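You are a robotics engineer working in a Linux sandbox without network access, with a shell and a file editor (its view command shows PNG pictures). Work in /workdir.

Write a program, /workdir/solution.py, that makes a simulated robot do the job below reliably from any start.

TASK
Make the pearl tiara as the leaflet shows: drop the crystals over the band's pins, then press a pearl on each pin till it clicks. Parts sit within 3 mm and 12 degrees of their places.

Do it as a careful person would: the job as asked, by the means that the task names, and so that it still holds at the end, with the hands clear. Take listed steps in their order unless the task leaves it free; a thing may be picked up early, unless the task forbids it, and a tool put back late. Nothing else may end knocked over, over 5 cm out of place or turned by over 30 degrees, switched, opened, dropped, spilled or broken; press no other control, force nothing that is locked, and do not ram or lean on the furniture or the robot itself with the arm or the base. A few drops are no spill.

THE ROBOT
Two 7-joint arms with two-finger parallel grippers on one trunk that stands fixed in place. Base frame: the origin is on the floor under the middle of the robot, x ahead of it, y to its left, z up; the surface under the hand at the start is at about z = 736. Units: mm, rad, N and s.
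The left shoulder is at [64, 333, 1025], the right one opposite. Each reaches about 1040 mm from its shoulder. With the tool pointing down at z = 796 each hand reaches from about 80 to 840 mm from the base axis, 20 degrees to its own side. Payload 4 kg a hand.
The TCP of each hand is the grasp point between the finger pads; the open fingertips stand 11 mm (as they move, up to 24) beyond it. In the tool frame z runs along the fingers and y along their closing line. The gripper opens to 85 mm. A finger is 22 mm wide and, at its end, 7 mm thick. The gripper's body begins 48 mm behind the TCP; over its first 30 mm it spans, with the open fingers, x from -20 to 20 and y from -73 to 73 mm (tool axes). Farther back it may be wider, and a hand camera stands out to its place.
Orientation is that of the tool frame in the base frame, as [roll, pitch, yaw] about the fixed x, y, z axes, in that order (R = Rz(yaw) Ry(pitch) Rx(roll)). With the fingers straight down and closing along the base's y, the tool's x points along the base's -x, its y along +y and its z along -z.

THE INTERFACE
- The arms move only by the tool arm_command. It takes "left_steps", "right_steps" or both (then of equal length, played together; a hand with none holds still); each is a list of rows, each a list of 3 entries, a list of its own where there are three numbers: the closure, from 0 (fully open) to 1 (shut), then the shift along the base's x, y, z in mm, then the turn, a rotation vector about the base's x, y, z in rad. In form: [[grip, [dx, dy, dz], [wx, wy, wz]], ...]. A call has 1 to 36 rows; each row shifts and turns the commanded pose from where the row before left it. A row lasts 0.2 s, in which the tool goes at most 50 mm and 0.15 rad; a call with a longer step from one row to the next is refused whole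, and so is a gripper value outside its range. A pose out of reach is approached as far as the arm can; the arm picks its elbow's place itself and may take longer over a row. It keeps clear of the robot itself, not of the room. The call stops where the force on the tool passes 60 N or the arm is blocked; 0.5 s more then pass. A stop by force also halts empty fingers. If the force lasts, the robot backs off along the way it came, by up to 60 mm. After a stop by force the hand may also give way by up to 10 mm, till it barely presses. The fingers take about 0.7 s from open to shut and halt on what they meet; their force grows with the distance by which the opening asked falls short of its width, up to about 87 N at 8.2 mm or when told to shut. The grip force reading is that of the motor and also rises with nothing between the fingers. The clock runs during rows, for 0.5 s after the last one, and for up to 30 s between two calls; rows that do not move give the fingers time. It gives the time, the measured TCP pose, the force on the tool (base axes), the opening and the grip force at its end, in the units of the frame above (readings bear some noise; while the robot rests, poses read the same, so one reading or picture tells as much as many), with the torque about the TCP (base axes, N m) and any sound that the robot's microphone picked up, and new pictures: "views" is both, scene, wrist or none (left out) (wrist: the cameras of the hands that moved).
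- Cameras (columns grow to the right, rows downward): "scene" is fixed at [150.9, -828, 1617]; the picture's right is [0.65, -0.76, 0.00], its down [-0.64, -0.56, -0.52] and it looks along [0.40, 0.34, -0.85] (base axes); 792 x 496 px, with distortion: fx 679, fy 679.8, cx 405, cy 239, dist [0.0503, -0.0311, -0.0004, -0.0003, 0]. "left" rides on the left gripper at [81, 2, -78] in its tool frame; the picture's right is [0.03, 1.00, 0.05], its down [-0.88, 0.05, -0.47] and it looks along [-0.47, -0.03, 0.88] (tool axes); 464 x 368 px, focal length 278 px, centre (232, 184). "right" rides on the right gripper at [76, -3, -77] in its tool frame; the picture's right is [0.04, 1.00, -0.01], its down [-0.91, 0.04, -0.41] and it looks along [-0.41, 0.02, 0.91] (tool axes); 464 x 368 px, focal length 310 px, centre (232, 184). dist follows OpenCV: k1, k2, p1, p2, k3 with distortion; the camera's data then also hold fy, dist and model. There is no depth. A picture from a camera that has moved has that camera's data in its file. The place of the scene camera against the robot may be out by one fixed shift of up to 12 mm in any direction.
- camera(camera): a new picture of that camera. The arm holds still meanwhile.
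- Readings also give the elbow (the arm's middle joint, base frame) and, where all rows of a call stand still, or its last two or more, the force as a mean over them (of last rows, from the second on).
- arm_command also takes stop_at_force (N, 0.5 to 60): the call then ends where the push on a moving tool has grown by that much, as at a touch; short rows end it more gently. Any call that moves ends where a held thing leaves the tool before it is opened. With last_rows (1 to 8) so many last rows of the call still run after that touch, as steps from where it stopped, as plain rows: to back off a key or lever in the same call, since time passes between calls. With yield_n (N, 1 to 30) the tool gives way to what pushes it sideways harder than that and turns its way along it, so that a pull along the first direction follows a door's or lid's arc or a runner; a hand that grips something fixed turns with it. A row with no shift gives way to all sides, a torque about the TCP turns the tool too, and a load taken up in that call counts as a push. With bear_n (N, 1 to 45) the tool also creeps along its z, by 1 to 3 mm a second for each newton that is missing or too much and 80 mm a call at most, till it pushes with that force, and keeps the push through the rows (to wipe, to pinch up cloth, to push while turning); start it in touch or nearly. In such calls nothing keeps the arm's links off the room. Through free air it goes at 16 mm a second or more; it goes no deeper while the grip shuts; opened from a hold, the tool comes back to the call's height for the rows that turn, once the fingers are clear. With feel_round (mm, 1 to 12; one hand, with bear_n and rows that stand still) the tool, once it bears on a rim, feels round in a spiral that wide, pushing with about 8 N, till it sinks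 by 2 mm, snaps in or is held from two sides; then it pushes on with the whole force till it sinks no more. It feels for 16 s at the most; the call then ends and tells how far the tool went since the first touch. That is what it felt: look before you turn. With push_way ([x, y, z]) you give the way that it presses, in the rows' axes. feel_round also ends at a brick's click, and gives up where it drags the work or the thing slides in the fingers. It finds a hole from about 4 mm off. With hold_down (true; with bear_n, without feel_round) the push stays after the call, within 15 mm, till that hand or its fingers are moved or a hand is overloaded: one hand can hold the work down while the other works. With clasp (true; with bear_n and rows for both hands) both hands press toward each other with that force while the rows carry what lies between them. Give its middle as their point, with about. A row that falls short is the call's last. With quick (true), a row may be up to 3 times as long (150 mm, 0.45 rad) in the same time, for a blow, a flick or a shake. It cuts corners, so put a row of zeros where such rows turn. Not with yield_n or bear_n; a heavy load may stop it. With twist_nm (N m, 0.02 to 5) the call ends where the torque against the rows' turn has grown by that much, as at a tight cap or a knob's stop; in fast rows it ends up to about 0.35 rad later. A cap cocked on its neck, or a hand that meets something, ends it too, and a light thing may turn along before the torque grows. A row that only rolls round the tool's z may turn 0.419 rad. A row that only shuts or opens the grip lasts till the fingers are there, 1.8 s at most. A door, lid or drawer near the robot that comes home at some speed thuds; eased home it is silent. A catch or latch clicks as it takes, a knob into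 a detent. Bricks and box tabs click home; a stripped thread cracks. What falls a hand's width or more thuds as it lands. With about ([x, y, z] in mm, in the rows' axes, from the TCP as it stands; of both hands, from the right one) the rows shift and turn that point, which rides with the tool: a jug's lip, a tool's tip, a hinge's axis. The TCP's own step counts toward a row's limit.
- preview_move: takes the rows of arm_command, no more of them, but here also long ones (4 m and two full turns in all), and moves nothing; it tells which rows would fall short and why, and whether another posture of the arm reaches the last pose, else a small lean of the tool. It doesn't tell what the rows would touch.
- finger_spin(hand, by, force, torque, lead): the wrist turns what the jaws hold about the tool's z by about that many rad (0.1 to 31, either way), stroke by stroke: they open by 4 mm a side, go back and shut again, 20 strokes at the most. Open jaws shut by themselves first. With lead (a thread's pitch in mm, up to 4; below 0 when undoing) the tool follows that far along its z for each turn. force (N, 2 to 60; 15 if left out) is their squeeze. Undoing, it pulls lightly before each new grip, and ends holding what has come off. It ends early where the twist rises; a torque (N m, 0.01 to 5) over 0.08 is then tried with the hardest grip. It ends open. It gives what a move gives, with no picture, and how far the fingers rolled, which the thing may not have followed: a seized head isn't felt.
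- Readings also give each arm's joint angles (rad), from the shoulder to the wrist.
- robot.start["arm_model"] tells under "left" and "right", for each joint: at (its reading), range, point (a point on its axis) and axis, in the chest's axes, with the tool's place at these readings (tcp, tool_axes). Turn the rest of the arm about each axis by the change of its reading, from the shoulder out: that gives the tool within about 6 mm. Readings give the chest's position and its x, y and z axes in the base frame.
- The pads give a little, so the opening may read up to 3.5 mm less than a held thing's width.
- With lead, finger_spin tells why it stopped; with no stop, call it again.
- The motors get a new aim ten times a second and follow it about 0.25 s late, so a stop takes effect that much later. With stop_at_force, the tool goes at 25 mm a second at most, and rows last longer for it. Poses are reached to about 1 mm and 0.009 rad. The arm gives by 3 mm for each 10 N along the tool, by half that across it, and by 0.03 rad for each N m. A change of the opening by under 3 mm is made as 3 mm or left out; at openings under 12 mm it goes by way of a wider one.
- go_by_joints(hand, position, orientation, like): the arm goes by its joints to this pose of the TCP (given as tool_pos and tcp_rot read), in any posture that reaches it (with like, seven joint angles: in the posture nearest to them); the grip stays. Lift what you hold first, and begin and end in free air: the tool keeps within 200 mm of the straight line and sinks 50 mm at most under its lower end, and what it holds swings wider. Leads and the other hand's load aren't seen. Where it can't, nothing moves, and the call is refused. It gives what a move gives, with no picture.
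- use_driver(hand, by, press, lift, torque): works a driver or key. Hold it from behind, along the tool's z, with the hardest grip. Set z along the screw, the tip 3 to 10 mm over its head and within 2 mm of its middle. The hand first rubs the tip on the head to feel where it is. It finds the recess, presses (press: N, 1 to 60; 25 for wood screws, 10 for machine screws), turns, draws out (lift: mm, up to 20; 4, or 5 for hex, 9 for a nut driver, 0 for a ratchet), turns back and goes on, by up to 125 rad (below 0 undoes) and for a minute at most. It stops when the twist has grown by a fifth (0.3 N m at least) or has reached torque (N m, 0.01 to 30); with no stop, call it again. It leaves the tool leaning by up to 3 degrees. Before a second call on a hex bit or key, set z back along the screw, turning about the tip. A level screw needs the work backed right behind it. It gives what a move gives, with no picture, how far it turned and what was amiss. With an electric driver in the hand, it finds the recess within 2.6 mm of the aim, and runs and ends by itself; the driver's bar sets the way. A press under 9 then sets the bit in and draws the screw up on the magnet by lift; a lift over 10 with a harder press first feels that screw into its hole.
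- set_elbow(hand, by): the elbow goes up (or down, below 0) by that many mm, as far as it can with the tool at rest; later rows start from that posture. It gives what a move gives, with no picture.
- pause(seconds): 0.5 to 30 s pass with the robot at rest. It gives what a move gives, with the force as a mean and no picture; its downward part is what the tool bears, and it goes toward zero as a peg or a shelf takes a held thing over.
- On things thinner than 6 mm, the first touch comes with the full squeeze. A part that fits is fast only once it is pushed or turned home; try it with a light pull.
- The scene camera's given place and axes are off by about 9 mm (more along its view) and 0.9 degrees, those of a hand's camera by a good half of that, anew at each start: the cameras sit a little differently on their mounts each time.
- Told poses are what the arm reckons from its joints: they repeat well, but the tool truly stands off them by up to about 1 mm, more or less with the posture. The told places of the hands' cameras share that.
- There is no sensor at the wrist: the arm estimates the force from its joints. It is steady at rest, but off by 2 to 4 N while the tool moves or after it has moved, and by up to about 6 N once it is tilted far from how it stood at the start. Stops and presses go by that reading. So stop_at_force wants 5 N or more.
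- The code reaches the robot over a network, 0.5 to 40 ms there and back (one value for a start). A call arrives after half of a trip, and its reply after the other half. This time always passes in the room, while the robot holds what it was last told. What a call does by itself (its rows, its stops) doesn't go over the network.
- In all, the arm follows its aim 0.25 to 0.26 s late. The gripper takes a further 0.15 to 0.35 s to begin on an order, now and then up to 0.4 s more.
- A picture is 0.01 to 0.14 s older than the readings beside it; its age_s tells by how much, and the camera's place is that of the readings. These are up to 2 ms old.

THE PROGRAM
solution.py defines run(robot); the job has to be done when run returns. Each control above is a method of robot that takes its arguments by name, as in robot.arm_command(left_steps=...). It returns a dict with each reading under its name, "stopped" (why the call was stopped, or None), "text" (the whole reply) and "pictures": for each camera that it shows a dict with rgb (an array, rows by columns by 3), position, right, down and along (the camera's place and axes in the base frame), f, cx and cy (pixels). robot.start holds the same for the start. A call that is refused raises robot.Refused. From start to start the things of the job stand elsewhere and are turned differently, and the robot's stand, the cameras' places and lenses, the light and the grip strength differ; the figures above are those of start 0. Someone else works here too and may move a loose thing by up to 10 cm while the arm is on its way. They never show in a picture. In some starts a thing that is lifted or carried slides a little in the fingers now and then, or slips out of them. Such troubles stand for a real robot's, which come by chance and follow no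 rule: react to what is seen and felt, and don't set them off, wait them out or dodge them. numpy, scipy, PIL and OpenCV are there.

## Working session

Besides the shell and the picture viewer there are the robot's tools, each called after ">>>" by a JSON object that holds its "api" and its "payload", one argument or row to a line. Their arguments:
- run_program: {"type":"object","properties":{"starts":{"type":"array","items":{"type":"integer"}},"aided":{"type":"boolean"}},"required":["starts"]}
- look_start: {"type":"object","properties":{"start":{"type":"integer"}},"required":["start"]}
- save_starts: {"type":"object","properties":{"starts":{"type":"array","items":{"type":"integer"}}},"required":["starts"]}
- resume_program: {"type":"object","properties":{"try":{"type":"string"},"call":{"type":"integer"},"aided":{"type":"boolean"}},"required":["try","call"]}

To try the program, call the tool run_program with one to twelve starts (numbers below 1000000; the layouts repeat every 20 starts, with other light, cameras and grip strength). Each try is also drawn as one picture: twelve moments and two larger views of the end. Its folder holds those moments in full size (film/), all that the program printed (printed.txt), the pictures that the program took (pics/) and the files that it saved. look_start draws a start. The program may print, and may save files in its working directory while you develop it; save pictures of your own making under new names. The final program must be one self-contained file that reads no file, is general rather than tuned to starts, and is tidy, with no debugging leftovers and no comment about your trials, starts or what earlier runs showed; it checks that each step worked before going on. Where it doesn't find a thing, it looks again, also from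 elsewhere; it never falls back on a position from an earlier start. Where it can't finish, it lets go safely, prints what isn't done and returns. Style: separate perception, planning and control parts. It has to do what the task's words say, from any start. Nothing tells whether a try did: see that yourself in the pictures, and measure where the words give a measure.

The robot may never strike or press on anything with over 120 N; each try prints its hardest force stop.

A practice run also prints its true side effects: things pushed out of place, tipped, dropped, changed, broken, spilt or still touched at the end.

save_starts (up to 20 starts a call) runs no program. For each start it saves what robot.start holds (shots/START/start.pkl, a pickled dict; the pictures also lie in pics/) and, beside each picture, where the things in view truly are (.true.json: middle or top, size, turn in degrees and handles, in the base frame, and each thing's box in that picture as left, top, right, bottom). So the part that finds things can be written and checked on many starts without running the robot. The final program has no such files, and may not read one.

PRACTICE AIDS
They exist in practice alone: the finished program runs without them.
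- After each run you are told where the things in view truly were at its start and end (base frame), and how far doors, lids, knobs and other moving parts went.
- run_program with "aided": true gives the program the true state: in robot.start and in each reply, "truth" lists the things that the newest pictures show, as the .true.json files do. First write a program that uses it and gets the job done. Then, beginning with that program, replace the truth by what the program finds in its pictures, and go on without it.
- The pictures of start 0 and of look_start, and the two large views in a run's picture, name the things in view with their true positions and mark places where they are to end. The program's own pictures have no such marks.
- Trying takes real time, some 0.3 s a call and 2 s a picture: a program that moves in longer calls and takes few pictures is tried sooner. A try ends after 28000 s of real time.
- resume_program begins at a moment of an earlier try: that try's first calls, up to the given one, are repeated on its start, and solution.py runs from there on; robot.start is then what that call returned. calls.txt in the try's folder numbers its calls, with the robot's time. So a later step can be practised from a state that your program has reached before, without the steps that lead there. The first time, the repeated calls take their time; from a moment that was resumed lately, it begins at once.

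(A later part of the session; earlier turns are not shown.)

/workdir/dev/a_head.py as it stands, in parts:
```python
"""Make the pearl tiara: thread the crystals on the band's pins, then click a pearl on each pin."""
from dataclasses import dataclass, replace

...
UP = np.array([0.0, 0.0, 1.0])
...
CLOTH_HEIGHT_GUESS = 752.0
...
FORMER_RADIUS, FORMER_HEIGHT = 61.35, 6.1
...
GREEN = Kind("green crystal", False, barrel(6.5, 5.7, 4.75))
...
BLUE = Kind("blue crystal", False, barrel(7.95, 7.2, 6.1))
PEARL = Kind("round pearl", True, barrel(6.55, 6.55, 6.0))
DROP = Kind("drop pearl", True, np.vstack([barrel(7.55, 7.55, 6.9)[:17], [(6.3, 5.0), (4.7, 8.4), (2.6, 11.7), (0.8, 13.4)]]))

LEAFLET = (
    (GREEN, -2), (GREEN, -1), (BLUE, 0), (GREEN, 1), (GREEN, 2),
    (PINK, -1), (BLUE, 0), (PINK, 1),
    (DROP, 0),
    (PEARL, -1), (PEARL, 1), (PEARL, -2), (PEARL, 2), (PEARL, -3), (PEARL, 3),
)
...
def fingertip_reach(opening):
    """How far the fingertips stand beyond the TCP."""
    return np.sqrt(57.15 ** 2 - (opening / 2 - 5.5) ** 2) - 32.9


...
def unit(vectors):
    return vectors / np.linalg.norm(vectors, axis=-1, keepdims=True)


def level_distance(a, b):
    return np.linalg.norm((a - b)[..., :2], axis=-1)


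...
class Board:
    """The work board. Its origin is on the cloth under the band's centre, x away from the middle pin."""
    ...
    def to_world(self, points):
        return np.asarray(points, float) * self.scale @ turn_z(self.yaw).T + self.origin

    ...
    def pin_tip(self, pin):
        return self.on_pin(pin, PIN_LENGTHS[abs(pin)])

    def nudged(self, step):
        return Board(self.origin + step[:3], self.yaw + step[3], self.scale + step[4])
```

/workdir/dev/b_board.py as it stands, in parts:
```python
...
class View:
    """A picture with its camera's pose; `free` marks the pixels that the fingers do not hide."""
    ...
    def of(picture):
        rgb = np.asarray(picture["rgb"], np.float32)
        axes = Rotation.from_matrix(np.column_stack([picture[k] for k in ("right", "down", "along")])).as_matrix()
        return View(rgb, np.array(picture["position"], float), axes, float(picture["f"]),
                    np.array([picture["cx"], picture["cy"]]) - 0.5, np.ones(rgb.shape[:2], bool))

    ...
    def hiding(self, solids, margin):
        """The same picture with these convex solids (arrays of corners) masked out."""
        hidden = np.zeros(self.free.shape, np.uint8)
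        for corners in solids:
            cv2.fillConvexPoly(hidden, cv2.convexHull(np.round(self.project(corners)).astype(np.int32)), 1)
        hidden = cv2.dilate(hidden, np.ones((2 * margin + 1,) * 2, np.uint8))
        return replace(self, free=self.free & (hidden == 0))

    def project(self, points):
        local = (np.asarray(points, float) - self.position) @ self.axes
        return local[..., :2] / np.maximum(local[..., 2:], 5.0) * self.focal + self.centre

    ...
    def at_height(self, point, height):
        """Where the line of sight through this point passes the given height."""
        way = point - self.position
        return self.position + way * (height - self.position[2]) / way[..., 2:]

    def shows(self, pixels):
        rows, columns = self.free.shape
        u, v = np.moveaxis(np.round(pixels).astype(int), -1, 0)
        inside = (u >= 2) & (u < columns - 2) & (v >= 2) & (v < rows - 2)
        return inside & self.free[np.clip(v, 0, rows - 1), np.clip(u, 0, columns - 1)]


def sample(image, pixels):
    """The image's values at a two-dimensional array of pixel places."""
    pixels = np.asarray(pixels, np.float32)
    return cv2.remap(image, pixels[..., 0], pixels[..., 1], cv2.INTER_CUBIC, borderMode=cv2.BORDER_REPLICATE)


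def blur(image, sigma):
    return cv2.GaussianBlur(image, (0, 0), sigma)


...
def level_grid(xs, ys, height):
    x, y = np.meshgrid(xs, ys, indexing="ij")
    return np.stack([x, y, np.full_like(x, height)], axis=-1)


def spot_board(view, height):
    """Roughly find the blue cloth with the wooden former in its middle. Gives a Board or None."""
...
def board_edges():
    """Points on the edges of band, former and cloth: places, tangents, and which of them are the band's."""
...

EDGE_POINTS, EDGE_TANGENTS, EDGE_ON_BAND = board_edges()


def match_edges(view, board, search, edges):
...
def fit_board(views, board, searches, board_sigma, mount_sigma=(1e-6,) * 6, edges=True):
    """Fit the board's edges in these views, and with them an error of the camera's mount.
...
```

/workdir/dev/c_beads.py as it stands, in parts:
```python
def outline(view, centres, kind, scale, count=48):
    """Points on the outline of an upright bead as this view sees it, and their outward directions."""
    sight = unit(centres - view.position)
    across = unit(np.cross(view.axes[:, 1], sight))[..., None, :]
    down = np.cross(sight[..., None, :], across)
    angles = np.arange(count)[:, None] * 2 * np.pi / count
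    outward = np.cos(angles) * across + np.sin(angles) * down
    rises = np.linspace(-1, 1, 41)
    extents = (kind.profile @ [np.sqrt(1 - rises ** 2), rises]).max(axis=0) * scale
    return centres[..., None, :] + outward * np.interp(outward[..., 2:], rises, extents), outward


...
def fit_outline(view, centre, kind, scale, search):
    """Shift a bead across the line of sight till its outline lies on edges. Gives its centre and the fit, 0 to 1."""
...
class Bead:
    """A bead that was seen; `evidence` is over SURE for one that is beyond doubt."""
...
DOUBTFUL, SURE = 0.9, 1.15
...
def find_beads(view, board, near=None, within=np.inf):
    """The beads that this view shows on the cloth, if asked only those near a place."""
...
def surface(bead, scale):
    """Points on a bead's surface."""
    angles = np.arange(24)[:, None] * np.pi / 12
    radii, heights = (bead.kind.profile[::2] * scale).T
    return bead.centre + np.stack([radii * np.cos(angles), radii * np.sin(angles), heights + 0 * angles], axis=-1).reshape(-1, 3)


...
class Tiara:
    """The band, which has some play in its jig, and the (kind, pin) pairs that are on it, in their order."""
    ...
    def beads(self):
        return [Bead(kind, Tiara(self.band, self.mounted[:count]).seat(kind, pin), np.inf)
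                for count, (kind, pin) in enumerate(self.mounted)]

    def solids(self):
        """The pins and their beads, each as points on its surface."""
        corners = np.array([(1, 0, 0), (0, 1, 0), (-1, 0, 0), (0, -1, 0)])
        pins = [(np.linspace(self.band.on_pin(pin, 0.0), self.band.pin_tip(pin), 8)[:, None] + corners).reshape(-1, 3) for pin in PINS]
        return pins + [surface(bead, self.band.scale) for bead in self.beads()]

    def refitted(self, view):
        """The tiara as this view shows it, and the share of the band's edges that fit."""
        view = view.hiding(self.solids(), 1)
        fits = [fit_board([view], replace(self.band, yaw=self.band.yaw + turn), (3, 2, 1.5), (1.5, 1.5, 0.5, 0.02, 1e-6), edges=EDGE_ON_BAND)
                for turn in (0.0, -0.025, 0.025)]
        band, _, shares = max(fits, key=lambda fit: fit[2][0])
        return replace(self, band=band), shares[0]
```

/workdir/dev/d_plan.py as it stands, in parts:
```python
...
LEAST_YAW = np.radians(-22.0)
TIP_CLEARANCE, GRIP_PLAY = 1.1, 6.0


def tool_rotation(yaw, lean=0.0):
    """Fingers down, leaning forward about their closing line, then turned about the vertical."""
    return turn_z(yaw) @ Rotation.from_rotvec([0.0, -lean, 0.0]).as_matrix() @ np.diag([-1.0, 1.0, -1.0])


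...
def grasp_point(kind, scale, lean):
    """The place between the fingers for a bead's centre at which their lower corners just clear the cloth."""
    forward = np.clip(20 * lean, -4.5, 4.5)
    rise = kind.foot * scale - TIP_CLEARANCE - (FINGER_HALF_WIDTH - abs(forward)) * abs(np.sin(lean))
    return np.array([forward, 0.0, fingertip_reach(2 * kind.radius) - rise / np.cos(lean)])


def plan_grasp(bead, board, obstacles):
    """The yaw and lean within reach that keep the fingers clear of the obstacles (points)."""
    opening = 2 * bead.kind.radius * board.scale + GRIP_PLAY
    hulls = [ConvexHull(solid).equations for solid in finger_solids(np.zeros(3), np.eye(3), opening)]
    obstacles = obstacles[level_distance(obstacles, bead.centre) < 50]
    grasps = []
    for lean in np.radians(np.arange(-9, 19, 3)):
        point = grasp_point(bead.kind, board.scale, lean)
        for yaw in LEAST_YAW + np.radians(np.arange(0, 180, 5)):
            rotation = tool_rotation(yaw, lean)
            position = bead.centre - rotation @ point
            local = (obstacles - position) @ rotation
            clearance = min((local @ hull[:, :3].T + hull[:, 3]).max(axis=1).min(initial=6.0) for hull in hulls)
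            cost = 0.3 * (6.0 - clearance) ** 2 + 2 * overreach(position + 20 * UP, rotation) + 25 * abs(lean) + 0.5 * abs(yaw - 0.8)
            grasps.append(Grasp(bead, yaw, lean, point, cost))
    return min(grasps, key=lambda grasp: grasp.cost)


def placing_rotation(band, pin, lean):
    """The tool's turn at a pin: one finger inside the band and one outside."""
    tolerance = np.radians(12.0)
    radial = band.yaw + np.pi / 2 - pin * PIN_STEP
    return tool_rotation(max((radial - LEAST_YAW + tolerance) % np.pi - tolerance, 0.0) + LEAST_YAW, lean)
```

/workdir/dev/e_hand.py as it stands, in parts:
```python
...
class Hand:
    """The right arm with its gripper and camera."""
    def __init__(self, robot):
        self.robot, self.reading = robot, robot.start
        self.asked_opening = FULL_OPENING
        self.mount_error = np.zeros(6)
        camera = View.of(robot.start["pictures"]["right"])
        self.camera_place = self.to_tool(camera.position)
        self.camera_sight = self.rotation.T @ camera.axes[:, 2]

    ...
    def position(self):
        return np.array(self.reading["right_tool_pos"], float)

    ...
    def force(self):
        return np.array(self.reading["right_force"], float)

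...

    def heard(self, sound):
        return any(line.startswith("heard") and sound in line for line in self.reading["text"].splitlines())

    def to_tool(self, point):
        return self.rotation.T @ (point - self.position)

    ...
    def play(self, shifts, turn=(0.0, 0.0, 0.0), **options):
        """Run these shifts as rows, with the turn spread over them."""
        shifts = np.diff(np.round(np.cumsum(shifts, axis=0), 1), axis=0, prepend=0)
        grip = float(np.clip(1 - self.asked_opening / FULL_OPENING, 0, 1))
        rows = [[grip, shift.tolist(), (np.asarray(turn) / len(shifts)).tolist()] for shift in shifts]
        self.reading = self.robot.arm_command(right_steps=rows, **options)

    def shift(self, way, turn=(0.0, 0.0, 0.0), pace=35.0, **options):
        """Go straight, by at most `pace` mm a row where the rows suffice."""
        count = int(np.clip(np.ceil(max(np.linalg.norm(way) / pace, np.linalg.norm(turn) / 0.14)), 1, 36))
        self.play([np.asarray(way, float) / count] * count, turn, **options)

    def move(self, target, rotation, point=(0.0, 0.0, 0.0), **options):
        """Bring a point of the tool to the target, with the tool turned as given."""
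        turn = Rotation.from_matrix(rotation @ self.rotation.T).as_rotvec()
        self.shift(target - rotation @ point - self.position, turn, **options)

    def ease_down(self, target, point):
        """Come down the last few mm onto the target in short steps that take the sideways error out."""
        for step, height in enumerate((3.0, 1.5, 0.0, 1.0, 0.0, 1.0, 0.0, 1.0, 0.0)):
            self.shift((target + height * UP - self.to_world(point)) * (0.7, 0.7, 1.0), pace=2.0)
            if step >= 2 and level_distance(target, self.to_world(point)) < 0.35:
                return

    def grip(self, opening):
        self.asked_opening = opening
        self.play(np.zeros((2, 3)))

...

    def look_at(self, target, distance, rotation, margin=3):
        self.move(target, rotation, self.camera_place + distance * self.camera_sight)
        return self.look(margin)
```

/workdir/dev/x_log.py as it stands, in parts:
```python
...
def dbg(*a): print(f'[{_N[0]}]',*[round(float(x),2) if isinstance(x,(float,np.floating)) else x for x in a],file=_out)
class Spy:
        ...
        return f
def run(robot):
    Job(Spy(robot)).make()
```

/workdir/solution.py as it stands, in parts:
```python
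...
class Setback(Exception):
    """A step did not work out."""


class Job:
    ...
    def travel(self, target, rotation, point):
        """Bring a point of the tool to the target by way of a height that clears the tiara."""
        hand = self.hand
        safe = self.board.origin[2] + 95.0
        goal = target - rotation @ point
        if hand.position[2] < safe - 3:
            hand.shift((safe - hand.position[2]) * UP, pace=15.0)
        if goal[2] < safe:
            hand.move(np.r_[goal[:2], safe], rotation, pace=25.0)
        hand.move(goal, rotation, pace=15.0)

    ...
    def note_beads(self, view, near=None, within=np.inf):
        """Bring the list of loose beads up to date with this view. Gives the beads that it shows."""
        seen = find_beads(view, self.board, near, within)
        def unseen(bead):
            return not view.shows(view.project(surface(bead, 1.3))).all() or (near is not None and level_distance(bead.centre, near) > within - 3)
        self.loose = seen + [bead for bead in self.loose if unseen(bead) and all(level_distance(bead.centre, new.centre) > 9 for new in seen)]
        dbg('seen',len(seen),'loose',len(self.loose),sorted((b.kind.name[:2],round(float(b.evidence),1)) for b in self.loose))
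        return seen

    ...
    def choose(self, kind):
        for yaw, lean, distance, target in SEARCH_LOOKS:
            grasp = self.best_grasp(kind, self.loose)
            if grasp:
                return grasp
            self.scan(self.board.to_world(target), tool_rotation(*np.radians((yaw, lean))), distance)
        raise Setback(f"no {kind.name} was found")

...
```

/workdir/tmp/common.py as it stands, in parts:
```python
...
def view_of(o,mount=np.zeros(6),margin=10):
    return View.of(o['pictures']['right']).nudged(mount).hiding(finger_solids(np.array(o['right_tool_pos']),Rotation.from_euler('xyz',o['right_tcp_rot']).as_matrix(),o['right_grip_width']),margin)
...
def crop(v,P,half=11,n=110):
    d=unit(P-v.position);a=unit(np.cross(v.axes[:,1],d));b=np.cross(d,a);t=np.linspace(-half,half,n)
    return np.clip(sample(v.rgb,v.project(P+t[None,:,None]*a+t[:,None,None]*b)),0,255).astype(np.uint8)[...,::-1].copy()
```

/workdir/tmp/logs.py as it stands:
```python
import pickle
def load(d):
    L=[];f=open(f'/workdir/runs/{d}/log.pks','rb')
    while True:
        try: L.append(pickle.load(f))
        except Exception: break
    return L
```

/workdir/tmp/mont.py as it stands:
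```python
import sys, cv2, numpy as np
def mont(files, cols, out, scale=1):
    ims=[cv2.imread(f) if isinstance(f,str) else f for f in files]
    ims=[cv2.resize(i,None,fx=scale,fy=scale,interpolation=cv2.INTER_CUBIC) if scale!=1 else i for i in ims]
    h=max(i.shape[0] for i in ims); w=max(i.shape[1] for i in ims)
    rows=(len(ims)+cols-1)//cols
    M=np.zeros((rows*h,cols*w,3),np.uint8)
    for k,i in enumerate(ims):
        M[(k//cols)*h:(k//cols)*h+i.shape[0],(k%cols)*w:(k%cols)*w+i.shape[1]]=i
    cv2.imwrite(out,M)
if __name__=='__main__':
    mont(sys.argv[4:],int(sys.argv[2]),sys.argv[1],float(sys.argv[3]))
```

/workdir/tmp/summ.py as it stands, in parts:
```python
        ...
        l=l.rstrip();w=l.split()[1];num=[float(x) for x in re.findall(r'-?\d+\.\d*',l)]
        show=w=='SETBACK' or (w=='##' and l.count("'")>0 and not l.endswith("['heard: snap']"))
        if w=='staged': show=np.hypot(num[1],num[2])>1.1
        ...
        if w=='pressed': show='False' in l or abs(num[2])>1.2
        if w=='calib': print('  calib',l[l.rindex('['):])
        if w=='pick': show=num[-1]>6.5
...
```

```bash
cd /workdir && cat > tmp/t1.py <<'E'
exec(open('/workdir/tmp/common.py').read())
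from logs import load
import re,collections
st=collections.defaultdict(list)
for d in sorted(glob.glob('/workdir/runs/00[89]_*')):
    for l in open(d+'/out.txt'):
        w=l.split()[1];num=[float(x) for x in re.findall(r'-?\d+\.\d*',l)]
        if w=='pick': k=l.split()[2];row=[];first=True
        if w=='gripped': row=[num[0],num[4]]+num[-4:-2]+num[-1:]
        if w=='staged' and first: row+=num[1:3]+num[-1:];st[k].append(row);first=False
for k,v in st.items(): print(k,len(v),np.mean(v,0),np.std(v,0),np.min(v,0)[[0,4,7]],np.max(v,0)[[0,1]])
for s in range(20):
    S=pickle.load(open(f'/workdir/shots/{s}/start.pkl','rb'));print(s,np.round(S['left_tool_pos']).astype(int),np.round(S['right_tool_pos']).astype(int),end=';')
L=load('009_start13');print();print(L[3][3]['text'].split('\n')[-1],L[3][3]['right_tool_pos'],L[3][3]['right_elbow'],L[3][3]['left_elbow'],L[2][3]['right_elbow'])
E=np.array([o['right_elbow'] for n,_,k,o in L]);print(E[::40])
L=load('009_start1')
for n,name,k,o in L[282:290]: print(n,o['right_tool_pos'],o['right_force'],o['right_grip_width'],o['right_gripper_force'],np.sum([r[1] for r in k['right_steps']],axis=0))
E
python3 tmp/t1.py; grep -h pressed runs/009_start*/out.txt | awk -F'[][]' '{print $4, $6}' | awk '{printf "%s/%s ", $3,$6; if(NR%7==0) print ""}'
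```

```text
green 40 [-0.11  0.47  0.   -0.04  0.71 -0.18 -0.13  0.45] [0.12 1.14 0.3  0.26 0.06 0.39 0.34 0.08] [-0.27  0.55  0.28] [0.23 3.1 ]
blue 20 [-0.38  0.51 -0.08 -0.05  0.7  -0.17 -0.33  0.4 ] [0.21 1.08 0.23 0.31 0.05 0.44 0.35 0.05] [-0.82  0.55  0.29] [-0.07  2.6 ]
pink 20 [-0.13  0.8  -0.04  0.    0.69 -0.08 -0.05  0.41] [0.13 1.42 0.64 0.24 0.06 0.62 0.37 0.06] [-0.39  0.56  0.25] [0.23 3.  ]
drop 10 [-0.3  -0.13  0.88 -0.05  0.46  0.77  0.09  0.61] [0.12 0.86 0.89 0.45 0.06 0.56 0.34 0.04] [-0.53  0.36  0.54] [-0.1  1. ]
round 60 [-0.07  0.28 -0.07  0.01  0.57 -0.15  0.01  0.55] [0.15 1.28 0.34 0.36 0.06 0.4  0.32 0.07] [-0.37  0.41  0.4 ] [0.17 3.6 ]
0 [ 376  -14 1020] [ 437 -513 1062];1 [ 376   -5 1046] [ 435 -527 1081];2 [ 455  -67 1097] [ 462 -483 1066];3 [ 376    0 1006] [ 300 -453 1084];4 [ 456  -63 1097] [ 519 -545  988];5 [ 451  -90 1085] [ 438 -602 1070];6 [ 374  -35 1029] [ 358 -530 1007];7 [ 543   -7 1080] [ 464 -498 1097];8 [ 373  -45 1018] [ 449 -493 1033];9 [376 -14 999] [ 411 -423 1084];10 [ 452  -86 1083] [ 399 -549 1071];11 [ 454  -76 1094] [ 385 -429 1052];12 [ 542  -44 1062] [ 415 -509 1106];13 [ 375   -2 1042] [ 467 -590 1045];14 [ 543   -6 1066] [ 426 -586  999];15 [ 452  -84 1052] [ 430 -599 1042];16 [ 453  -79 1091] [ 454 -469 1092];17 [ 373  -48 1058] [ 434 -514 1089];18 [ 454  -74 1095] [ 450 -563  992];19 [ 375  -28 1020] [ 443 -574 1075];
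chest axes: [[1.0, 0.0001, 0.0], [-0.0001, 1.0, 0.0], [0.0, 0.0, 1.0]] [480.4, -103.9, 1011.0] [167.8, -83.9, 1349.0] [165.0, 220.8, 1417.0] [160.0, -203.1, 1413.2]
[[ 239.9 -377.9 1401.9]
 [ 441.  -262.1 1189.1]
 [ 436.8 -322.  1212.9]
 [ 411.1 -174.9 1196.8]
 [ 407.2 -332.1 1262. ]
 [ 458.  -358.  1157.9]
 [ 380.  -263.9 1289.9]
 [ 391.1 -159.9 1222.1]
 [ 391.  -272.  1279. ]
 [ 456.  -425.2 1132.9]
 [ 464.9 -399.  1116. ]
 [ 391.9 -224.  1260.8]]
282 [615.6, -511.6, 804.8] [-0.1, 0.6, 3.8] 13.5 23.2 [ 0.   0.  -9.1]
283 [616.2, -511.9, 804.6] [-1.4, 0.9, 7.2] 13.5 22.6 [ 0.   0.  -2.5]
284 [616.2, -511.9, 804.5] [-2.5, 1.4, 11.6] 13.5 23.1 [ 0.   0.  -2.5]
285 [616.3, -512.0, 804.3] [-3.4, 1.5, 14.5] 13.5 23.0 [ 0.   0.  -2.5]
286 [616.5, -512.2, 802.4] [-3.6, 0.3, 14.9] 13.3 23.1 [ 0.   0.  -2.5]
287 [616.2, -512.3, 799.4] [-3.5, 0.5, 14.7] 13.3 22.5 [ 0.   0.  -2.5]
288 [616.2, -512.5, 799.4] [-0.3, -0.3, 6.8] 13.3 34.9 [0.  0.  5.1]
289 [616.2, -512.5, 799.4] [0.2, 0.4, 0.8] 20.0 0.0 [0. 0. 0.]
-0.56/13.8 3.9/14.7 -0.29/13.5 -0.62/14.2 0.53/10.5 0.46/11.3 0.3/17.6 
-0.25/15.6 0.51/14.1 -0.01/16.8 0.08/14.7 -0.24/15. -0.16/14.7 -0.49/14.7 
-0.95/3. -0.68/2.2 -0.57/3.8 -0.17/5.9 -0.89/4.9 0.83/5.7 0.45/5.4 
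-0.57/16.3 -0.36/15. 0.17/20. 1.73/16.5 -0.34/17.6 -0.34/13.9 0.18/13.3 
-0.33/15.7 -0.02/14.3 -0.31/17.1 -0.28/15.5 -0.09/17.6 -0.23/16.7 -0.47/15.7 
-0.78/12. -0.04/14.5 -0.58/14.9 0.86/15. -0.89/15.1 -0.23/16.5 -0.1/16.8 
-1.02/14. 0.74/14.6 -0.31/12.4 -0.39/14.6 -0.48/17. 0.13/18.7 -0.39/13.6 
-0.81/14.8 -0.64/16.4 -0.5/16. -0.42/14. -0.16/15. -0.09/17.4 -0.1/17.9 
```

```bash
cd /workdir && grep -h -A1 guess runs/009_start1[35]/out.txt | cut -c1-210 | sed 's/Board(origin=array//g'; for d in runs/009_*; do echo -n "$d: "; grep gripped $d/out.txt | awk '{printf "%d ", $4}'; echo; done; grep -h -B1 -A2 "heard" runs/009_start13/out.txt | head -8 | cut -c1-120
```

```text
[2] guess ([ 560., -190.,  752.]), yaw=0.5235987755982988, scale=1.0) ([600.,  40., 752.]), yaw=0.9948376736367679, scale=1.0)
[3]    ## ['right hand out of reach, approached as far as the arm can: row 4 (row 4: the arm would meet the other arm; sho']
--
[6] guess ([ 730., -455.,  752.]), yaw=0.4188790204786391, scale=1.0) ([ 690., -415.,  752.]), yaw=0.4188790204786391, scale=1.0)
[6] overview ([ 688.49, -413.  ,  752.  ]), yaw=0.4423583540760772, scale=0.9915991211085536) [0.73]
--
[2] guess ([ 270., -485.,  752.]), yaw=0.47123889803846897, scale=1.0) None
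[4] guess ([ 720., -405.,  752.]), yaw=0.10471975511965978, scale=1.0) ([ 740., -405.,  752.]), yaw=0.10471975511965978, scale=1.0)
[4] overview ([ 737.54, -405.03,  752.  ]), yaw=0.10246841075744054, scale=0.965534501965553) [0.6]
runs/009_start1: 18 23 19 19 20 23 20 18 27 22 21 35 21 22 34 
runs/009_start10: 49 45 42 48 47 45 49 48 85 84 84 54 50 51 84 
runs/009_start13: 28 28 28 28 28 28 25 28 48 47 31 29 30 29 31 
runs/009_start15: 25 23 25 24 25 25 22 25 25 41 27 25 26 26 27 
runs/009_start3: 29 33 26 29 32 33 33 34 45 41 53 42 42 41 42 
runs/009_start5: 23 23 21 22 23 22 17 19 26 25 27 26 26 25 26 
runs/009_start6: 42 43 38 38 43 42 38 42 49 59 57 60 60 57 58 
runs/009_start8: 39 42 34 39 40 39 34 39 54 58 61 57 60 59 63 
[261] staged -0.32 [ 0.61 -0.26  0.  ] 0.55
[268]    ## ['heard: snap']
[268] insert 0 (0, 0) [ 0.08  0.07 -2.17] [-0.18  0.17  5.53] 6.48 [0.2 0.1 3. ] False
[268] pressed [-0.18  0.17 -0.95] [0.2 0.1 3. ] True
--
[287] staged 0.05 [-0.2  -0.49 -0.  ] 0.54
[294]    ## ['heard: snap']
[294] insert -1 (0, 0) [ 0.32 -0.05 -3.1 ] [-0.03 -0.15  5.7 ] 6.38 [ 1.1 -0.4  2.2] False
```

```bash
cd /workdir && cat >> tmp/common.py <<'E'
import re
from logs import load
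def nums(l): return [float(x) for x in re.findall(r'-?\d+\.\d*(?:e-?\d+)?',l)]
def run_info(d):
    lines=[(int(l[1:l.index(']')]),l.split()[1],l) for l in open(f'/workdir/runs/{d}/out.txt')]
    c=nums([l for n,w,l in lines if w=='calib'][-1])
    return load(d),lines,Board(np.array(c[:3]),c[3],c[4]),np.array(c[5:11])*[1,1,1,1e-3,1e-3,1e-3]
def pose(o): return np.array(o['right_tool_pos']),Rotation.from_euler('xyz',o['right_tcp_rot']).as_matrix()
def crop_o(v,P,kind,scale,C=None,half=14,n=170,gain=1.0):
    im=np.clip(crop(v,P,half,n)*gain,0,255).astype(np.uint8);d=unit(P-v.position);a=unit(np.cross(v.axes[:,1],d));b=np.cross(d,a)
    for p in outline(v,P if C is None else C,kind,scale,32)[0]:
        q=p-v.position;q=q*((P-v.position)@d)/(q@d)
        cv2.circle(im,(int(round((q@a/half+1)/2*(n-1))),int(round((q@b/half+1)/2*(n-1)))),0,(0,255,0),-1)
    return im
E
cat > tmp/t1.py <<'E'
exec(open('/workdir/tmp/common.py').read())
cols=[]
for d in ['008_start0','009_start1','009_start3','009_start5','009_start6','009_start8','009_start10','009_start13']:
    L,lines,b,m=run_info(d)
    i=[j for j,(n,w,l) in enumerate(lines) if w=='pick' and 'drop' in l][0]
    P=np.array(nums(lines[i][2])[:3]);nx=lambda W:[x for x in lines[i:] if x[1]==W][0]
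    n,_,l=nx('close');P2=P+nums(l)[:3];col=[crop_o(view_of(L[n][3],m,0),P2,DROP,b.scale,gain=1.5)]
    n,_,l=nx('gripped');pt=np.array(nums(l)[5:8]);col.append(crop_o(view_of(L[n][3],m,0),P2,DROP,b.scale,gain=2))
    n,_,l=nx('staged');p,R=pose(L[n][3]);col.append(crop_o(view_of(L[n][3],m,0),p+R@pt,DROP,b.scale,gain=1.3))
    cols.append(col);print(d,nums(nx('gripped')[2])[-4:],nums(l)[1:],nx('insert')[2][:70],[(t['size'],t['tilt']) for t in L[n][3]['truth'] if 'drop' in t['name']])
mont([c[r] for r in range(3) for c in cols],8,'/workdir/tmp/a.png')
E
python3 tmp/t1.py
```

```text
008_start0 [1.33, 0.52, 0.0, 0.5] [1.13, 0.46, -0.0, 0.59] [257] insert 0 (0, 0) [ 0.06 -0.23 -1.71] [ 0.01 -0.53  4.59] 6.61 [-0 [([15.0, 15.0, 20.0], 0)]
009_start1 [-0.94, -0.69, -0.0, 0.36] [0.93, -0.05, -0.0, 0.62] [255] insert 0 (0, 0) [ 0.24 -0.12 -1.75] [-0.4   0.05  5.35] 6.81 [-0 [([16.0, 16.0, 21.0], 1)]
009_start3 [1.69, 0.32, -0.0, 0.41] [1.07, 0.06, 0.0, 0.59] [256] insert 0 (0, 0) [-0.35  0.   -1.66] [-0.45 -0.33  5.04] 6.57 [-1 [([15.0, 15.0, 20.0], 0)]
009_start5 [1.57, -0.18, -0.01, 0.48] [0.87, -0.31, 0.0, 0.54] [261] insert 0 (0, 0) [ 0.15  0.14 -2.49] [ 0.48 -0.57  0.21] 6.76 [ 0 [([16.0, 16.0, 21.0], 1)]
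009_start6 [-0.14, -0.19, -0.0, 0.58] [-0.12, 0.31, -0.0, 0.64] [262] insert 0 (0, 0) [ 0.11  0.05 -2.57] [-0.01 -0.11  4.33] 6.75 [2. [([15.0, 15.0, 21.0], 0)]
009_start8 [1.51, 0.21, 0.0, 0.5] [1.65, -0.12, -0.0, 0.61] [239] insert 0 (0, 0) [-0.19 -0.29 -1.84] [-0.41 -0.37  4.36] 6.47 [1. [([15.0, 15.0, 20.0], 0)]
009_start10 [1.52, -0.47, 0.01, 0.47] [0.8, -0.08, -0.0, 0.65] [248] insert 0 (0, 0) [ 0.02  0.02 -1.05] [-0.01 -0.33  5.15] 6.8 [-0. [([16.0, 16.0, 21.0], 1)]
009_start13 [0.93, -0.66, -0.0, 0.4] [0.61, -0.26, 0.0, 0.55] [268] insert 0 (0, 0) [ 0.08  0.07 -2.17] [-0.18  0.17  5.53] 6.48 [0. [([15.0, 15.0, 20.0], 1)]
```

View /workdir/tmp/a.png

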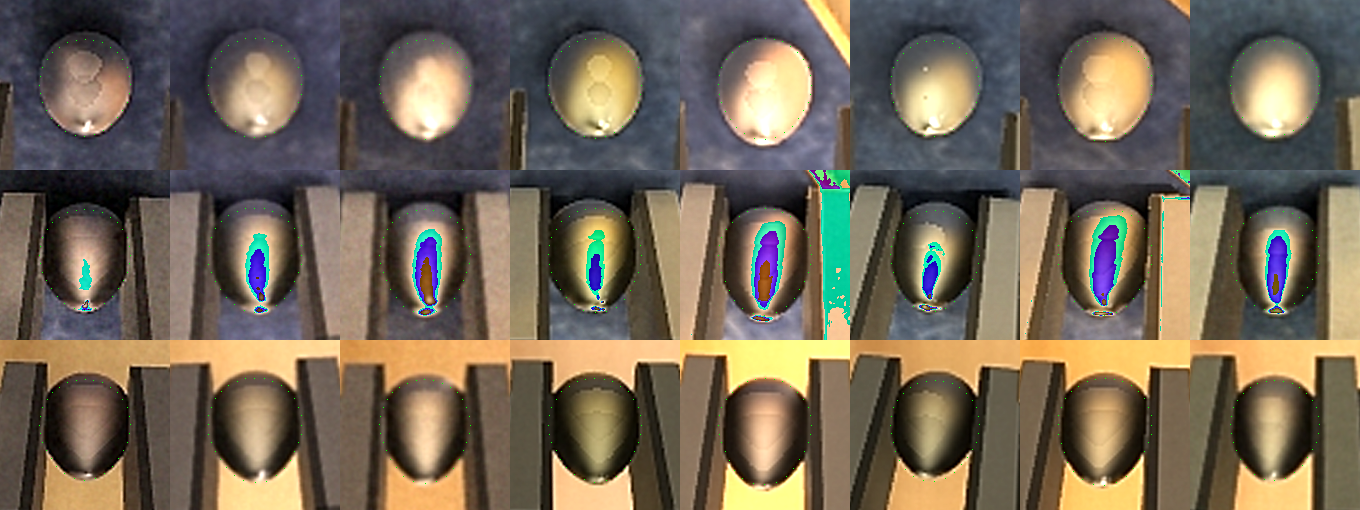

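```bash
cd /workdir && cat > tmp/t2.py <<'E'
exec(open('/workdir/tmp/common.py').read())
from scipy.optimize import minimize
off=np.arange(-3,3.01,.05)
def evid(v,c,kind,scale):
    image=blur(np.log(v.rgb+12),.6);pts,out=outline(v,c,kind,scale);sp=pts[:,None]+out[:,None]*off[:,None];side=np.roll(out,12,0)
    ch=lambda w:np.linalg.norm(sample(image,v.project(sp+.3*w[:,None]))-sample(image,v.project(sp-.3*w[:,None])),axis=-1)
    return np.tanh(np.maximum(ch(out)-ch(side),0)/.4)*v.shows(v.project(sp)),out
K={'drop':DROP,'round':PEARL,'blue':BLUE,'green':GREEN}
G={k:[] for k in K}
for d in sorted(os.listdir('/workdir/runs')):
    if d[:3] not in('008','009'): continue
    L,lines,b,m=run_info(d)
    V={n:view_of(o,m,3) for n,_,k,o in L if n>2 and 'right' in (o.get('pictures') or {})}
    for i,(n,w,l) in enumerate(lines):
        if w!='pick' or l.split()[2] not in K: continue
        k=l.split()[2];nx=lambda W:[x for x in lines[i:] if x[1]==W][0]
        nc,_,lc=nx('close');P=np.array(nums(l)[:3])+nums(lc)[:3]
        E=[evid(v,P,K[k],b.scale) for j,v in V.items() if j<=nc and np.linalg.norm(v.position-P)<230 and v.shows(v.project(surface(Bead(K[k],P,0),1.4))).all()]
        G[k].append(E)
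        if k in('drop','round'):
            ns=nx('staged')[0];p,R=pose(L[ns][3]);G[k].append([evid(view_of(L[ns][3],m,0),p+R@np.array(nums(nx('gripped')[2])[5:8]),K[k],b.scale)]*3)
knots=np.linspace(-.75,.75,7)
for k,groups in G.items():
    corr=np.zeros(7);gs=[(np.vstack([e for e,o in E]),np.vstack([o for e,o in E])) for E in groups if len(E)>2]
    if k=='drop': corr[4:]=.4,1,1
    st=np.arange(-1.6,1.61,.1);S=level_grid(st,st,0).reshape(-1,3)
    look=lambda e,x:e[np.arange(len(e)),np.clip(np.round((x+3)/.05).astype(int),0,120)]
    def total(corr):
        return np.mean([look(e,S@o.T+np.interp(o[:,2],knots,corr)).mean(1).max() for e,o in gs[:30]])
    t0=total(np.zeros(7));best=total(corr)
    for step in (.4,.2,.2,.1,.1):
        for dvec in list(np.eye(7))+[knots,np.ones(7)]:
            for sg in (1,-1):
                t=total(corr+sg*step*dvec)
                if t>best: best,corr=t,corr+sg*step*dvec;break
    print(k,len(gs),round(t0,3),round(best,3),corr,(K[k].profile@[np.sqrt(1-knots**2),knots]).max(0)+corr)
E
time python3 tmp/t2.py
```

```text
drop 19 0.604 0.662 [ 0.1  0.2 -0.2 -0.2  0.4  0.6  0.5] [ 7.65  7.74  7.35  7.35  7.95  8.87 11.08]
round 116 0.677 0.737 [ 0.12  0.25 -0.23 -0.9  -0.38  0.05  0.08] [6.67 6.79 6.32 5.65 6.17 6.59 6.62]
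blue 10 0.579 0.606 [-0.2  0.   0.1  0.1  0.2  0.2  0. ] [7.34 7.76 8.   8.05 8.1  7.96 7.54]
green 22 0.583 0.65 [0.1 0.2 0.2 0.2 0.1 0.2 0.2] [6.16 6.5  6.65 6.7  6.55 6.5  6.26]
real	0m19.465s
user	0m33.426s
sys	0m0.521s
```

```bash
cd /workdir && python3 - <<'E'
s=open('dev/a_head.py').read()
s=s.replace("[(6.3, 5.0), (4.7, 8.4), (2.6, 11.7), (0.8, 13.4)]","[(6.8, 4.2), (5.4, 8.0), (3.3, 11.5), (1.5, 13.4)]")
open('dev/a_head.py','w').write(s)
s=open('dev/c_beads.py').read()
s=s.replace("rises]).max(axis=0) * scale\n","rises]).max(axis=0) * scale + EDGE_BLOOM\n")
s="EDGE_BLOOM = 0.15\n\n\n"+s
s+='''def slide_in_hand(view, centre, kind, scale):
    """The level shift of a held bead from where it should be; zero unless the picture clearly shows one."""
    _, fit_in_place = fit_outline(view, centre, kind, scale, 0.5)
    seen, fit = fit_outline(view, centre, kind, scale, 5.0)
    return (view.at_height(seen, centre[2]) - centre) * (fit > fit_in_place + 0.08)


'''
open('dev/c_beads.py','w').write(s)
s=open('dev/e_hand.py').read()
s=s.replace('''    def heard(self, sound):
        return any(line.startswith("heard") and sound in line for line in self.reading["text"].splitlines())

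''','')
s=s.replace('''        self.reading = self.robot.arm_command(right_steps=rows, **options)
''','''        self.reading = self.robot.arm_command(right_steps=rows, **options)
        self.clicks += bool(re.search(r"^heard:.*(snap|click)", self.reading["text"], re.MULTILINE))
''')
s=s.replace('''        self.mount_error = np.zeros(6)
''','''        self.mount_error = np.zeros(6)
        self.clicks = 0
''')
s=s.replace("if step >= 2 and level_distance(target, self.to_world(point)) < 0.35:","if step >= 2 and np.linalg.norm((target - self.to_world(point)) * (1.0, 1.0, 0.45)) < 0.35 + 0.03 * step:")
open('dev/e_hand.py','w').write(s)
s=open('dev/a_head.py').read()
s=s.replace("from dataclasses","import re\nfrom dataclasses")
open('dev/a_head.py','w').write(s)
E
cat > dev/f_job.py <<'E'
class Setback(Exception):
    """A step did not work out."""


class Job:
    """Works through the leaflet, and keeps track of where the parts are."""

    def __init__(self, robot):
        self.scene = View.of(robot.start["pictures"]["scene"])
        self.hand = Hand(robot)
        self.board = self.tiara = self.grasp = None
        self.loose = []

    # ---- finding the board ----

    def find_board(self):
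        """Look for the board from above, then measure it, and the camera's mount, from several sides."""
        hand = self.hand
        hint = spot_board(self.scene, CLOTH_HEIGHT_GUESS)
        for spot in overview_spots(hint):
            board = spot_board(hand.look_at(spot, 440.0, tool_rotation(0.0), 12), CLOTH_HEIGHT_GUESS)
            dbg('guess',spot,board)
            if board is None:
                continue
            overview = hand.look_at(board.origin, 360.0, tool_rotation(0.0), 12)
            board = spot_board(overview, CLOTH_HEIGHT_GUESS) or board
            board, _, shares = fit_board([overview], board, (12, 8, 5, 3, 2), (10, 10, 0.01, 0.1, 0.05))
            dbg('overview',board,shares)
            if shares[0] < 0.25:
                continue
            views = [overview] + [hand.look_at(board.to_world(target), distance, tool_rotation(*np.radians(angles)), 12)
                                  for target, distance, angles in CALIBRATION_LOOKS]
            board, error, shares = fit_board(views, board, (20, 12, 7, 4, 3, 2, 1.5), (10, 10, 10, 0.05, 0.05), MOUNT_SIGMA)
            dbg('calib',board,error*[1,1,1,1e3,1e3,1e3],shares)
            if np.median(shares) > 0.6:
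                self.board, self.tiara, hand.mount_error = board, Tiara(board), error
                for view in (views[1], views[-1]):
                    self.note_beads(view.nudged(error))
                return
        raise Setback("the board with the band was not found")

    # ---- moving ----

    @property
    def safe_height(self):
        return self.board.origin[2] + TRAVEL_HEIGHT

    def rise(self):
        for _ in range(2):
            if self.hand.position[2] < self.safe_height - 3:
                self.hand.shift((self.safe_height - self.hand.position[2]) * UP, pace=10.0)

    def travel(self, target, rotation, point):
        """Bring a point of the tool to the target by way of a height that clears the tiara."""
        goal = target - rotation @ point
        self.rise()
        self.hand.move(np.r_[goal[:2], max(goal[2], self.safe_height)], rotation, pace=25.0)
        if goal[2] < self.safe_height:
            self.hand.move(goal, rotation, pace=10.0)

    # ---- finding and taking beads ----

    def note_beads(self, view, near=None, within=np.inf):
        """Bring the list of loose beads up to date with this view. Gives the beads that it shows."""
        def out_of_sight(bead):
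            outside = near is not None and level_distance(bead.centre, near) > within - 3
            return outside or not view.shows(view.project(surface(bead, 1.2))).all()

        seen = find_beads(view, self.board, near, within)
        self.loose = seen + [bead for bead in self.loose
                             if out_of_sight(bead) and all(level_distance(bead.centre, new.centre) > 9 for new in seen)]
        dbg('seen',len(seen),'loose',len(self.loose),sorted((b.kind.name[:2],round(float(b.evidence),1)) for b in self.loose))
        return seen

    def choose(self, kind):
        """The best grasp of any bead of this kind; the cloth is searched again if none is known."""
        looks = iter(SEARCH_LOOKS)
        while not any(bead.kind is kind and bead.evidence > SURE for bead in self.loose) and (look := next(looks, None)):
            target, distance, angles = look
            self.travel(self.board.to_world(target), tool_rotation(*np.radians(angles)), self.hand.focus(distance))
            self.note_beads(self.hand.look().hiding(self.tiara.solids(), 2))
        grasps = [plan_grasp(bead, self.tiara, self.loose) for bead in self.loose if bead.kind is kind]
        if not grasps:
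            raise Setback(f"no {kind.name} was found")
        return min(grasps, key=lambda grasp: (grasp.bead.evidence <= SURE, grasp.cost))

    def pick(self, kind):
        hand, width = self.hand, 2 * kind.radius * self.board.scale
        grasp = self.choose(kind)
        dbg('pick',kind.name,grasp.bead.centre,'yaw',np.degrees(grasp.yaw),'lean',np.degrees(grasp.lean),'cost',grasp.cost)
        self.loose.remove(grasp.bead)
        hand.asked_opening = width + GRIP_PLAY
        self.travel(grasp.bead.centre + 24 * UP, grasp.rotation, grasp.point)
        seen = self.note_beads(hand.look().hiding(self.tiara.solids(), 2), grasp.bead.centre, 45.0)
        bead = next((bead for bead in seen if bead.kind is kind and level_distance(bead.centre, grasp.bead.centre) < 4), None)
        if bead is None:
            raise Setback(f"the {kind.name} was not at its place")
        dbg('close',bead.centre-grasp.bead.centre,bead.evidence)
        self.loose.remove(bead)
        hand.move(bead.centre + 4 * UP, grasp.rotation, grasp.point, pace=3.0, stop_at_force=8)
        if hand.to_world(grasp.point)[2] > bead.centre[2] + 7:
            raise Setback(f"the fingers could not get down to the {kind.name}")
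        hand.ease_down(bead.centre, grasp.point)
        dbg('at',hand.to_tool(bead.centre)-grasp.point,hand.force)
        hand.grip(width - SQUEEZE)
        self.grasp = replace(grasp, bead=bead, point=hand.to_tool(bead.centre) * (1, 0, 1))
        dbg('gripped',hand.opening-width,hand.reading['right_gripper_force'],hand.force,self.grasp.point,'seen',*held_offset(self,hand.look(0)))
        if abs(hand.opening - width + 0.4) > 1.4:
            self.let_go()
            raise Setback(f"the fingers did not close on a {kind.name}")

    def let_go(self):
        self.hand.grip(2 * self.grasp.bead.kind.radius * self.board.scale + GRIP_PLAY)
        self.grasp = None

    def check_hold(self):
        kind = self.grasp.bead.kind
        if self.hand.opening < 2 * kind.radius * self.board.scale - 5:
            self.let_go()
            raise Setback(f"the {kind.name} slipped out of the fingers")

    def put_back(self):
        """Stand a bead that is still in the fingers where it was taken."""
        if self.grasp:
            bead, rotation, point = self.grasp.bead, self.grasp.rotation, self.grasp.point
            self.travel(bead.centre + 20 * UP, rotation, point)
            self.hand.move(bead.centre, rotation, point, pace=1.0, stop_at_force=7)
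            self.let_go()
            self.loose.append(bead)

    # ---- mounting beads ----

    def inspect(self, rotation):
        """From over the former, see how the band lies and how far the held bead has slid (tool frame)."""
        hand, point = self.hand, self.grasp.point
        sight = rotation @ (point - hand.camera_place)
        self.rise()
        hand.move(self.board.to_world((0, 0, FORMER_HEIGHT)) + sight / sight[2] * 60, rotation, point, pace=25.0)
        view = hand.look(0)
        self.check_hold()
        self.tiara = self.tiara.refitted(view)
        dbg('staged',0.,*held_offset(self,view))
        return rotation.T @ slide_in_hand(view, hand.to_world(point), self.grasp.bead.kind, self.board.scale)

    def thread(self, kind, pin):
        """Lower the held bead onto the pin. One that stops on the pin's tip is lifted and aimed anew."""
        hand = self.hand
        rotation = placing_rotation(self.tiara.band, pin, self.grasp.lean)
        for offset in AIM_OFFSETS:
            slide = self.inspect(rotation)
            if slide.any(): dbg('SLIDE',slide)
            point = self.grasp.point + slide + offset
            entry = self.tiara.band.pin_tip(pin) + kind.foot * self.board.scale * UP
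            end = self.tiara.seat(kind, pin) + (0.0 if kind.is_pearl else 2.0) * UP
            hand.move(np.r_[(entry-rotation@point)[:2],self.safe_height],rotation);hand.look(0);dbg('before')
            self.travel(entry + 6 * UP, rotation, point)
            hand.ease_down(entry + 1.5 * UP, point)
            e0=rotation.T@(hand.to_world(point)-entry)
            hand.shift((end - hand.to_world(point)) * UP, pace=0.7, stop_at_force=7)
            dbg('insert',pin,offset,e0,rotation.T@(hand.to_world(point)-entry),entry[2]-end[2],hand.force,hand.stopped)
            self.check_hold()
            if hand.to_world(point)[2] < entry[2] - 3.0:
                return
        raise Setback(f"the {kind.name} did not go onto its pin")

    def press(self, point, floor, clicks):
        """Push down till there are more clicks than these, the force is at its limit or the point is at the floor."""
        hand = self.hand
        for _ in range(16):
            if hand.clicks > clicks or hand.force[2] > PRESS_LIMIT or hand.to_world(point)[2] < floor:
                break
            hand.shift(-2.5 * UP, pace=1.0)
        dbg('pressed',0.,0.,floor+2.5-hand.to_world(point)[2],hand.force,hand.clicks>clicks)
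        hand.shift(0.4 * max(hand.force[2] - 4, 0) * UP, pace=3.0)

    def press_with_fingertips(self, kind, pin, clicks):
        """Push on top of a pearl that sits on its pin but has not clicked."""
        hand = self.hand
        top = self.tiara.seat(kind, pin) + (kind.height - kind.foot) * self.board.scale * UP
        tips = fingertip_reach(0.0) * UP
        self.rise()
        hand.grip(0.0)
        self.travel(top + 10 * UP, placing_rotation(self.tiara.band, pin, 0.0), tips)
        hand.ease_down(top + 3 * UP, tips)
        self.press(tips, top[2] - 2.5, clicks)

    def mount(self, kind, pin):
        hand, clicks = self.hand, self.hand.clicks
        self.thread(kind, pin)
        seat = self.tiara.seat(kind, pin)
        if kind.is_pearl and not FORCE_TIPS:
            self.press(self.grasp.point, seat[2] - 2.5, clicks)
        self.let_go()
        if kind.is_pearl and hand.clicks == clicks:
            self.press_with_fingertips(kind, pin, clicks)
        self.rise()
        centre, fit = fit_outline(hand.look(0), seat, kind, self.board.scale, 1.5)
        dbg('check',centre-seat,fit,seat)
        if kind.is_pearl and hand.clicks == clicks:
            raise Setback(f"the {kind.name} did not click")
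        self.tiara = replace(self.tiara, mounted=self.tiara.mounted + ((kind, pin),))

    def add(self, kind, pin):
        """One step of the leaflet, tried again after each setback."""
        for _ in range(ATTEMPTS):
            try:
                self.pick(kind)
                self.mount(kind, pin)
                return
            except Setback as setback:
                print(f"Pin {pin:+d}: {setback}.")
                dbg('SETBACK',setback)
                self.put_back()
        raise Setback(f"the {kind.name} could not be put on pin {pin:+d}")

    def make(self):
        self.find_board()
        for kind, pin in LEAFLET:
            self.add(kind, pin)

    def withdraw(self):
        if self.board:
            self.put_back()
            self.travel(self.board.origin, tool_rotation(0.0), self.hand.focus(330.0))
            self.hand.look()


def run(robot):
    job = Job(Spy(robot))
    try:
        job.make()
        print("The tiara is finished.")
    except (Setback, robot.Refused) as reason:
        missing = LEAFLET[len(job.tiara.mounted) if job.tiara else 0:]
        print(f"Stopped: {reason}. Not done: " + ", ".join(f"{kind.name} on pin {pin:+d}" for kind, pin in missing) + ".")
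    job.withdraw()
E
python3 - <<'E'
s=open('/workdir/dev/d_plan.py').read()
s=s.replace('''TIP_CLEARANCE, GRIP_PLAY = 1.1, 6.0
''','''TIP_CLEARANCE, GRIP_PLAY, SQUEEZE = 1.1, 6.0, 10.0
TRAVEL_HEIGHT = 95.0
PRESS_LIMIT = 45.0
ATTEMPTS = 8
AIM_OFFSETS = ((0, 0, 0), (0, 0, 0), (1.4, 0, 0), (-1.4, 0, 0), (0, 1.4, 0), (0, -1.4, 0))

# Looks: the place on the board, the camera's distance, and the tool's yaw and lean in degrees.
CALIBRATION_LOOKS = (((0, -125, 0), 200, (0, 0)),
                     *(((-15, 0, 10), 175, angles) for angles in ((0, 20), (-20, 0), (60, -12), (130, 0), (90, 20))),
                     ((0, 125, 0), 200, (0, 0)))
SEARCH_LOOKS = tuple(((x, y, 0), 210, (yaw, 0)) for x, yaw in ((-20, 0), (30, 0), (0, 90)) for y in (-125, 125))


def overview_spots(hint):
    """Places from over which to look for the board: before the arm, where the scene camera hints, and around."""
    spots = [np.array([x, y, CLOTH_HEIGHT_GUESS]) for x in (600, 450) for y in (-450, -300, -650)]
    return spots[:1] + ([hint.origin] if hint else []) + spots[1:]
''')
s=s.replace('''def plan_grasp(bead, board, obstacles):
    """The yaw and lean within reach that keep the fingers clear of the obstacles (points)."""
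    opening = 2 * bead.kind.radius * board.scale + GRIP_PLAY
''','''def plan_grasp(bead, tiara, loose):
    """The yaw and lean within reach that keep the fingers clear of the tiara and of the other loose beads."""
    scale = tiara.band.scale
    opening = 2 * bead.kind.radius * scale + GRIP_PLAY
    obstacles = np.vstack([tiara.band.to_world(EDGE_POINTS[EDGE_POINTS[:, 2] > 0]), *tiara.solids(),
                           *(surface(other, scale) for other in loose if other is not bead)])
''').replace("grasp_point(bead.kind, board.scale, lean)","grasp_point(bead.kind, scale, lean)")
open('/workdir/dev/d_plan.py','w').write(s)
s=open('/workdir/dev/c_beads.py').read()
s=s.replace('''"""The tiara as this view shows it, and the share of the band's edges that fit."""''','''"""The tiara with the band where this view shows it."""''')
s=s.replace('''        return replace(self, band=band), shares[0]
''','''        dbg('band',band.origin,np.degrees(band.yaw),shares[0])
        return replace(self, band=band) if shares[0] > 0.4 else self
''')
open('/workdir/dev/c_beads.py','w').write(s)
s=open('/workdir/dev/b_board.py').read()
s=s.replace("EDGE_POINTS, EDGE_TANGENTS, EDGE_ON_BAND = board_edges()\n","EDGE_POINTS, EDGE_TANGENTS, EDGE_ON_BAND = board_edges()\nMOUNT_SIGMA = (6, 6, 8, 0.015, 0.015, 0.015)\n")
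open('/workdir/dev/b_board.py','w').write(s)
s=open('/workdir/dev/e_hand.py').read()
s=s.replace('''    def look_at(self, target, distance, rotation, margin=3):
        self.move(target, rotation, self.camera_place + distance * self.camera_sight)''','''    def focus(self, distance):
        """The point of the tool frame that lies this far before the camera."""
        return self.camera_place + distance * self.camera_sight

    def look_at(self, target, distance, rotation, margin):
        self.move(target, rotation, self.focus(distance))''')
open('/workdir/dev/e_hand.py','w').write(s)
s=open('/workdir/dev/x_log.py').read()
s=s[:s.index('def run(')]+'''FORCE_TIPS=False
def held_offset(self, view):
    hand, grasp = self.hand, self.grasp
    expected = hand.to_world(grasp.point)
    centre, fit = fit_outline(view, expected, grasp.bead.kind, self.board.scale, 3.0)
    return hand.to_tool(view.at_height(centre, expected[2])) - grasp.point, fit
'''
open('/workdir/dev/x_log.py','w').write(s)
s=open('/workdir/tmp/summ.py').read().replace("w=='SETBACK'","w in('SETBACK','SLIDE')").replace("""and not l.endswith("['heard: snap']")""","""and not l.endswith("['heard: snap']") and not ('changed by as much' in l and 'heard' not in l)""").replace("if w=='calib': print('  calib',l[l.rindex('['):])","if w=='calib': show=min(num[-8:])<.65;l=l[l.rindex('['):]")
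open('/workdir/tmp/summ.py','w').write(s)
E
echo "dbg=lambda *a:None" >> tmp/common.py
cat dev/[a-f]_*.py dev/x_log.py > solution.py; cd /tmp && python3 /workdir/solution.py
```

```text
(no output)
```

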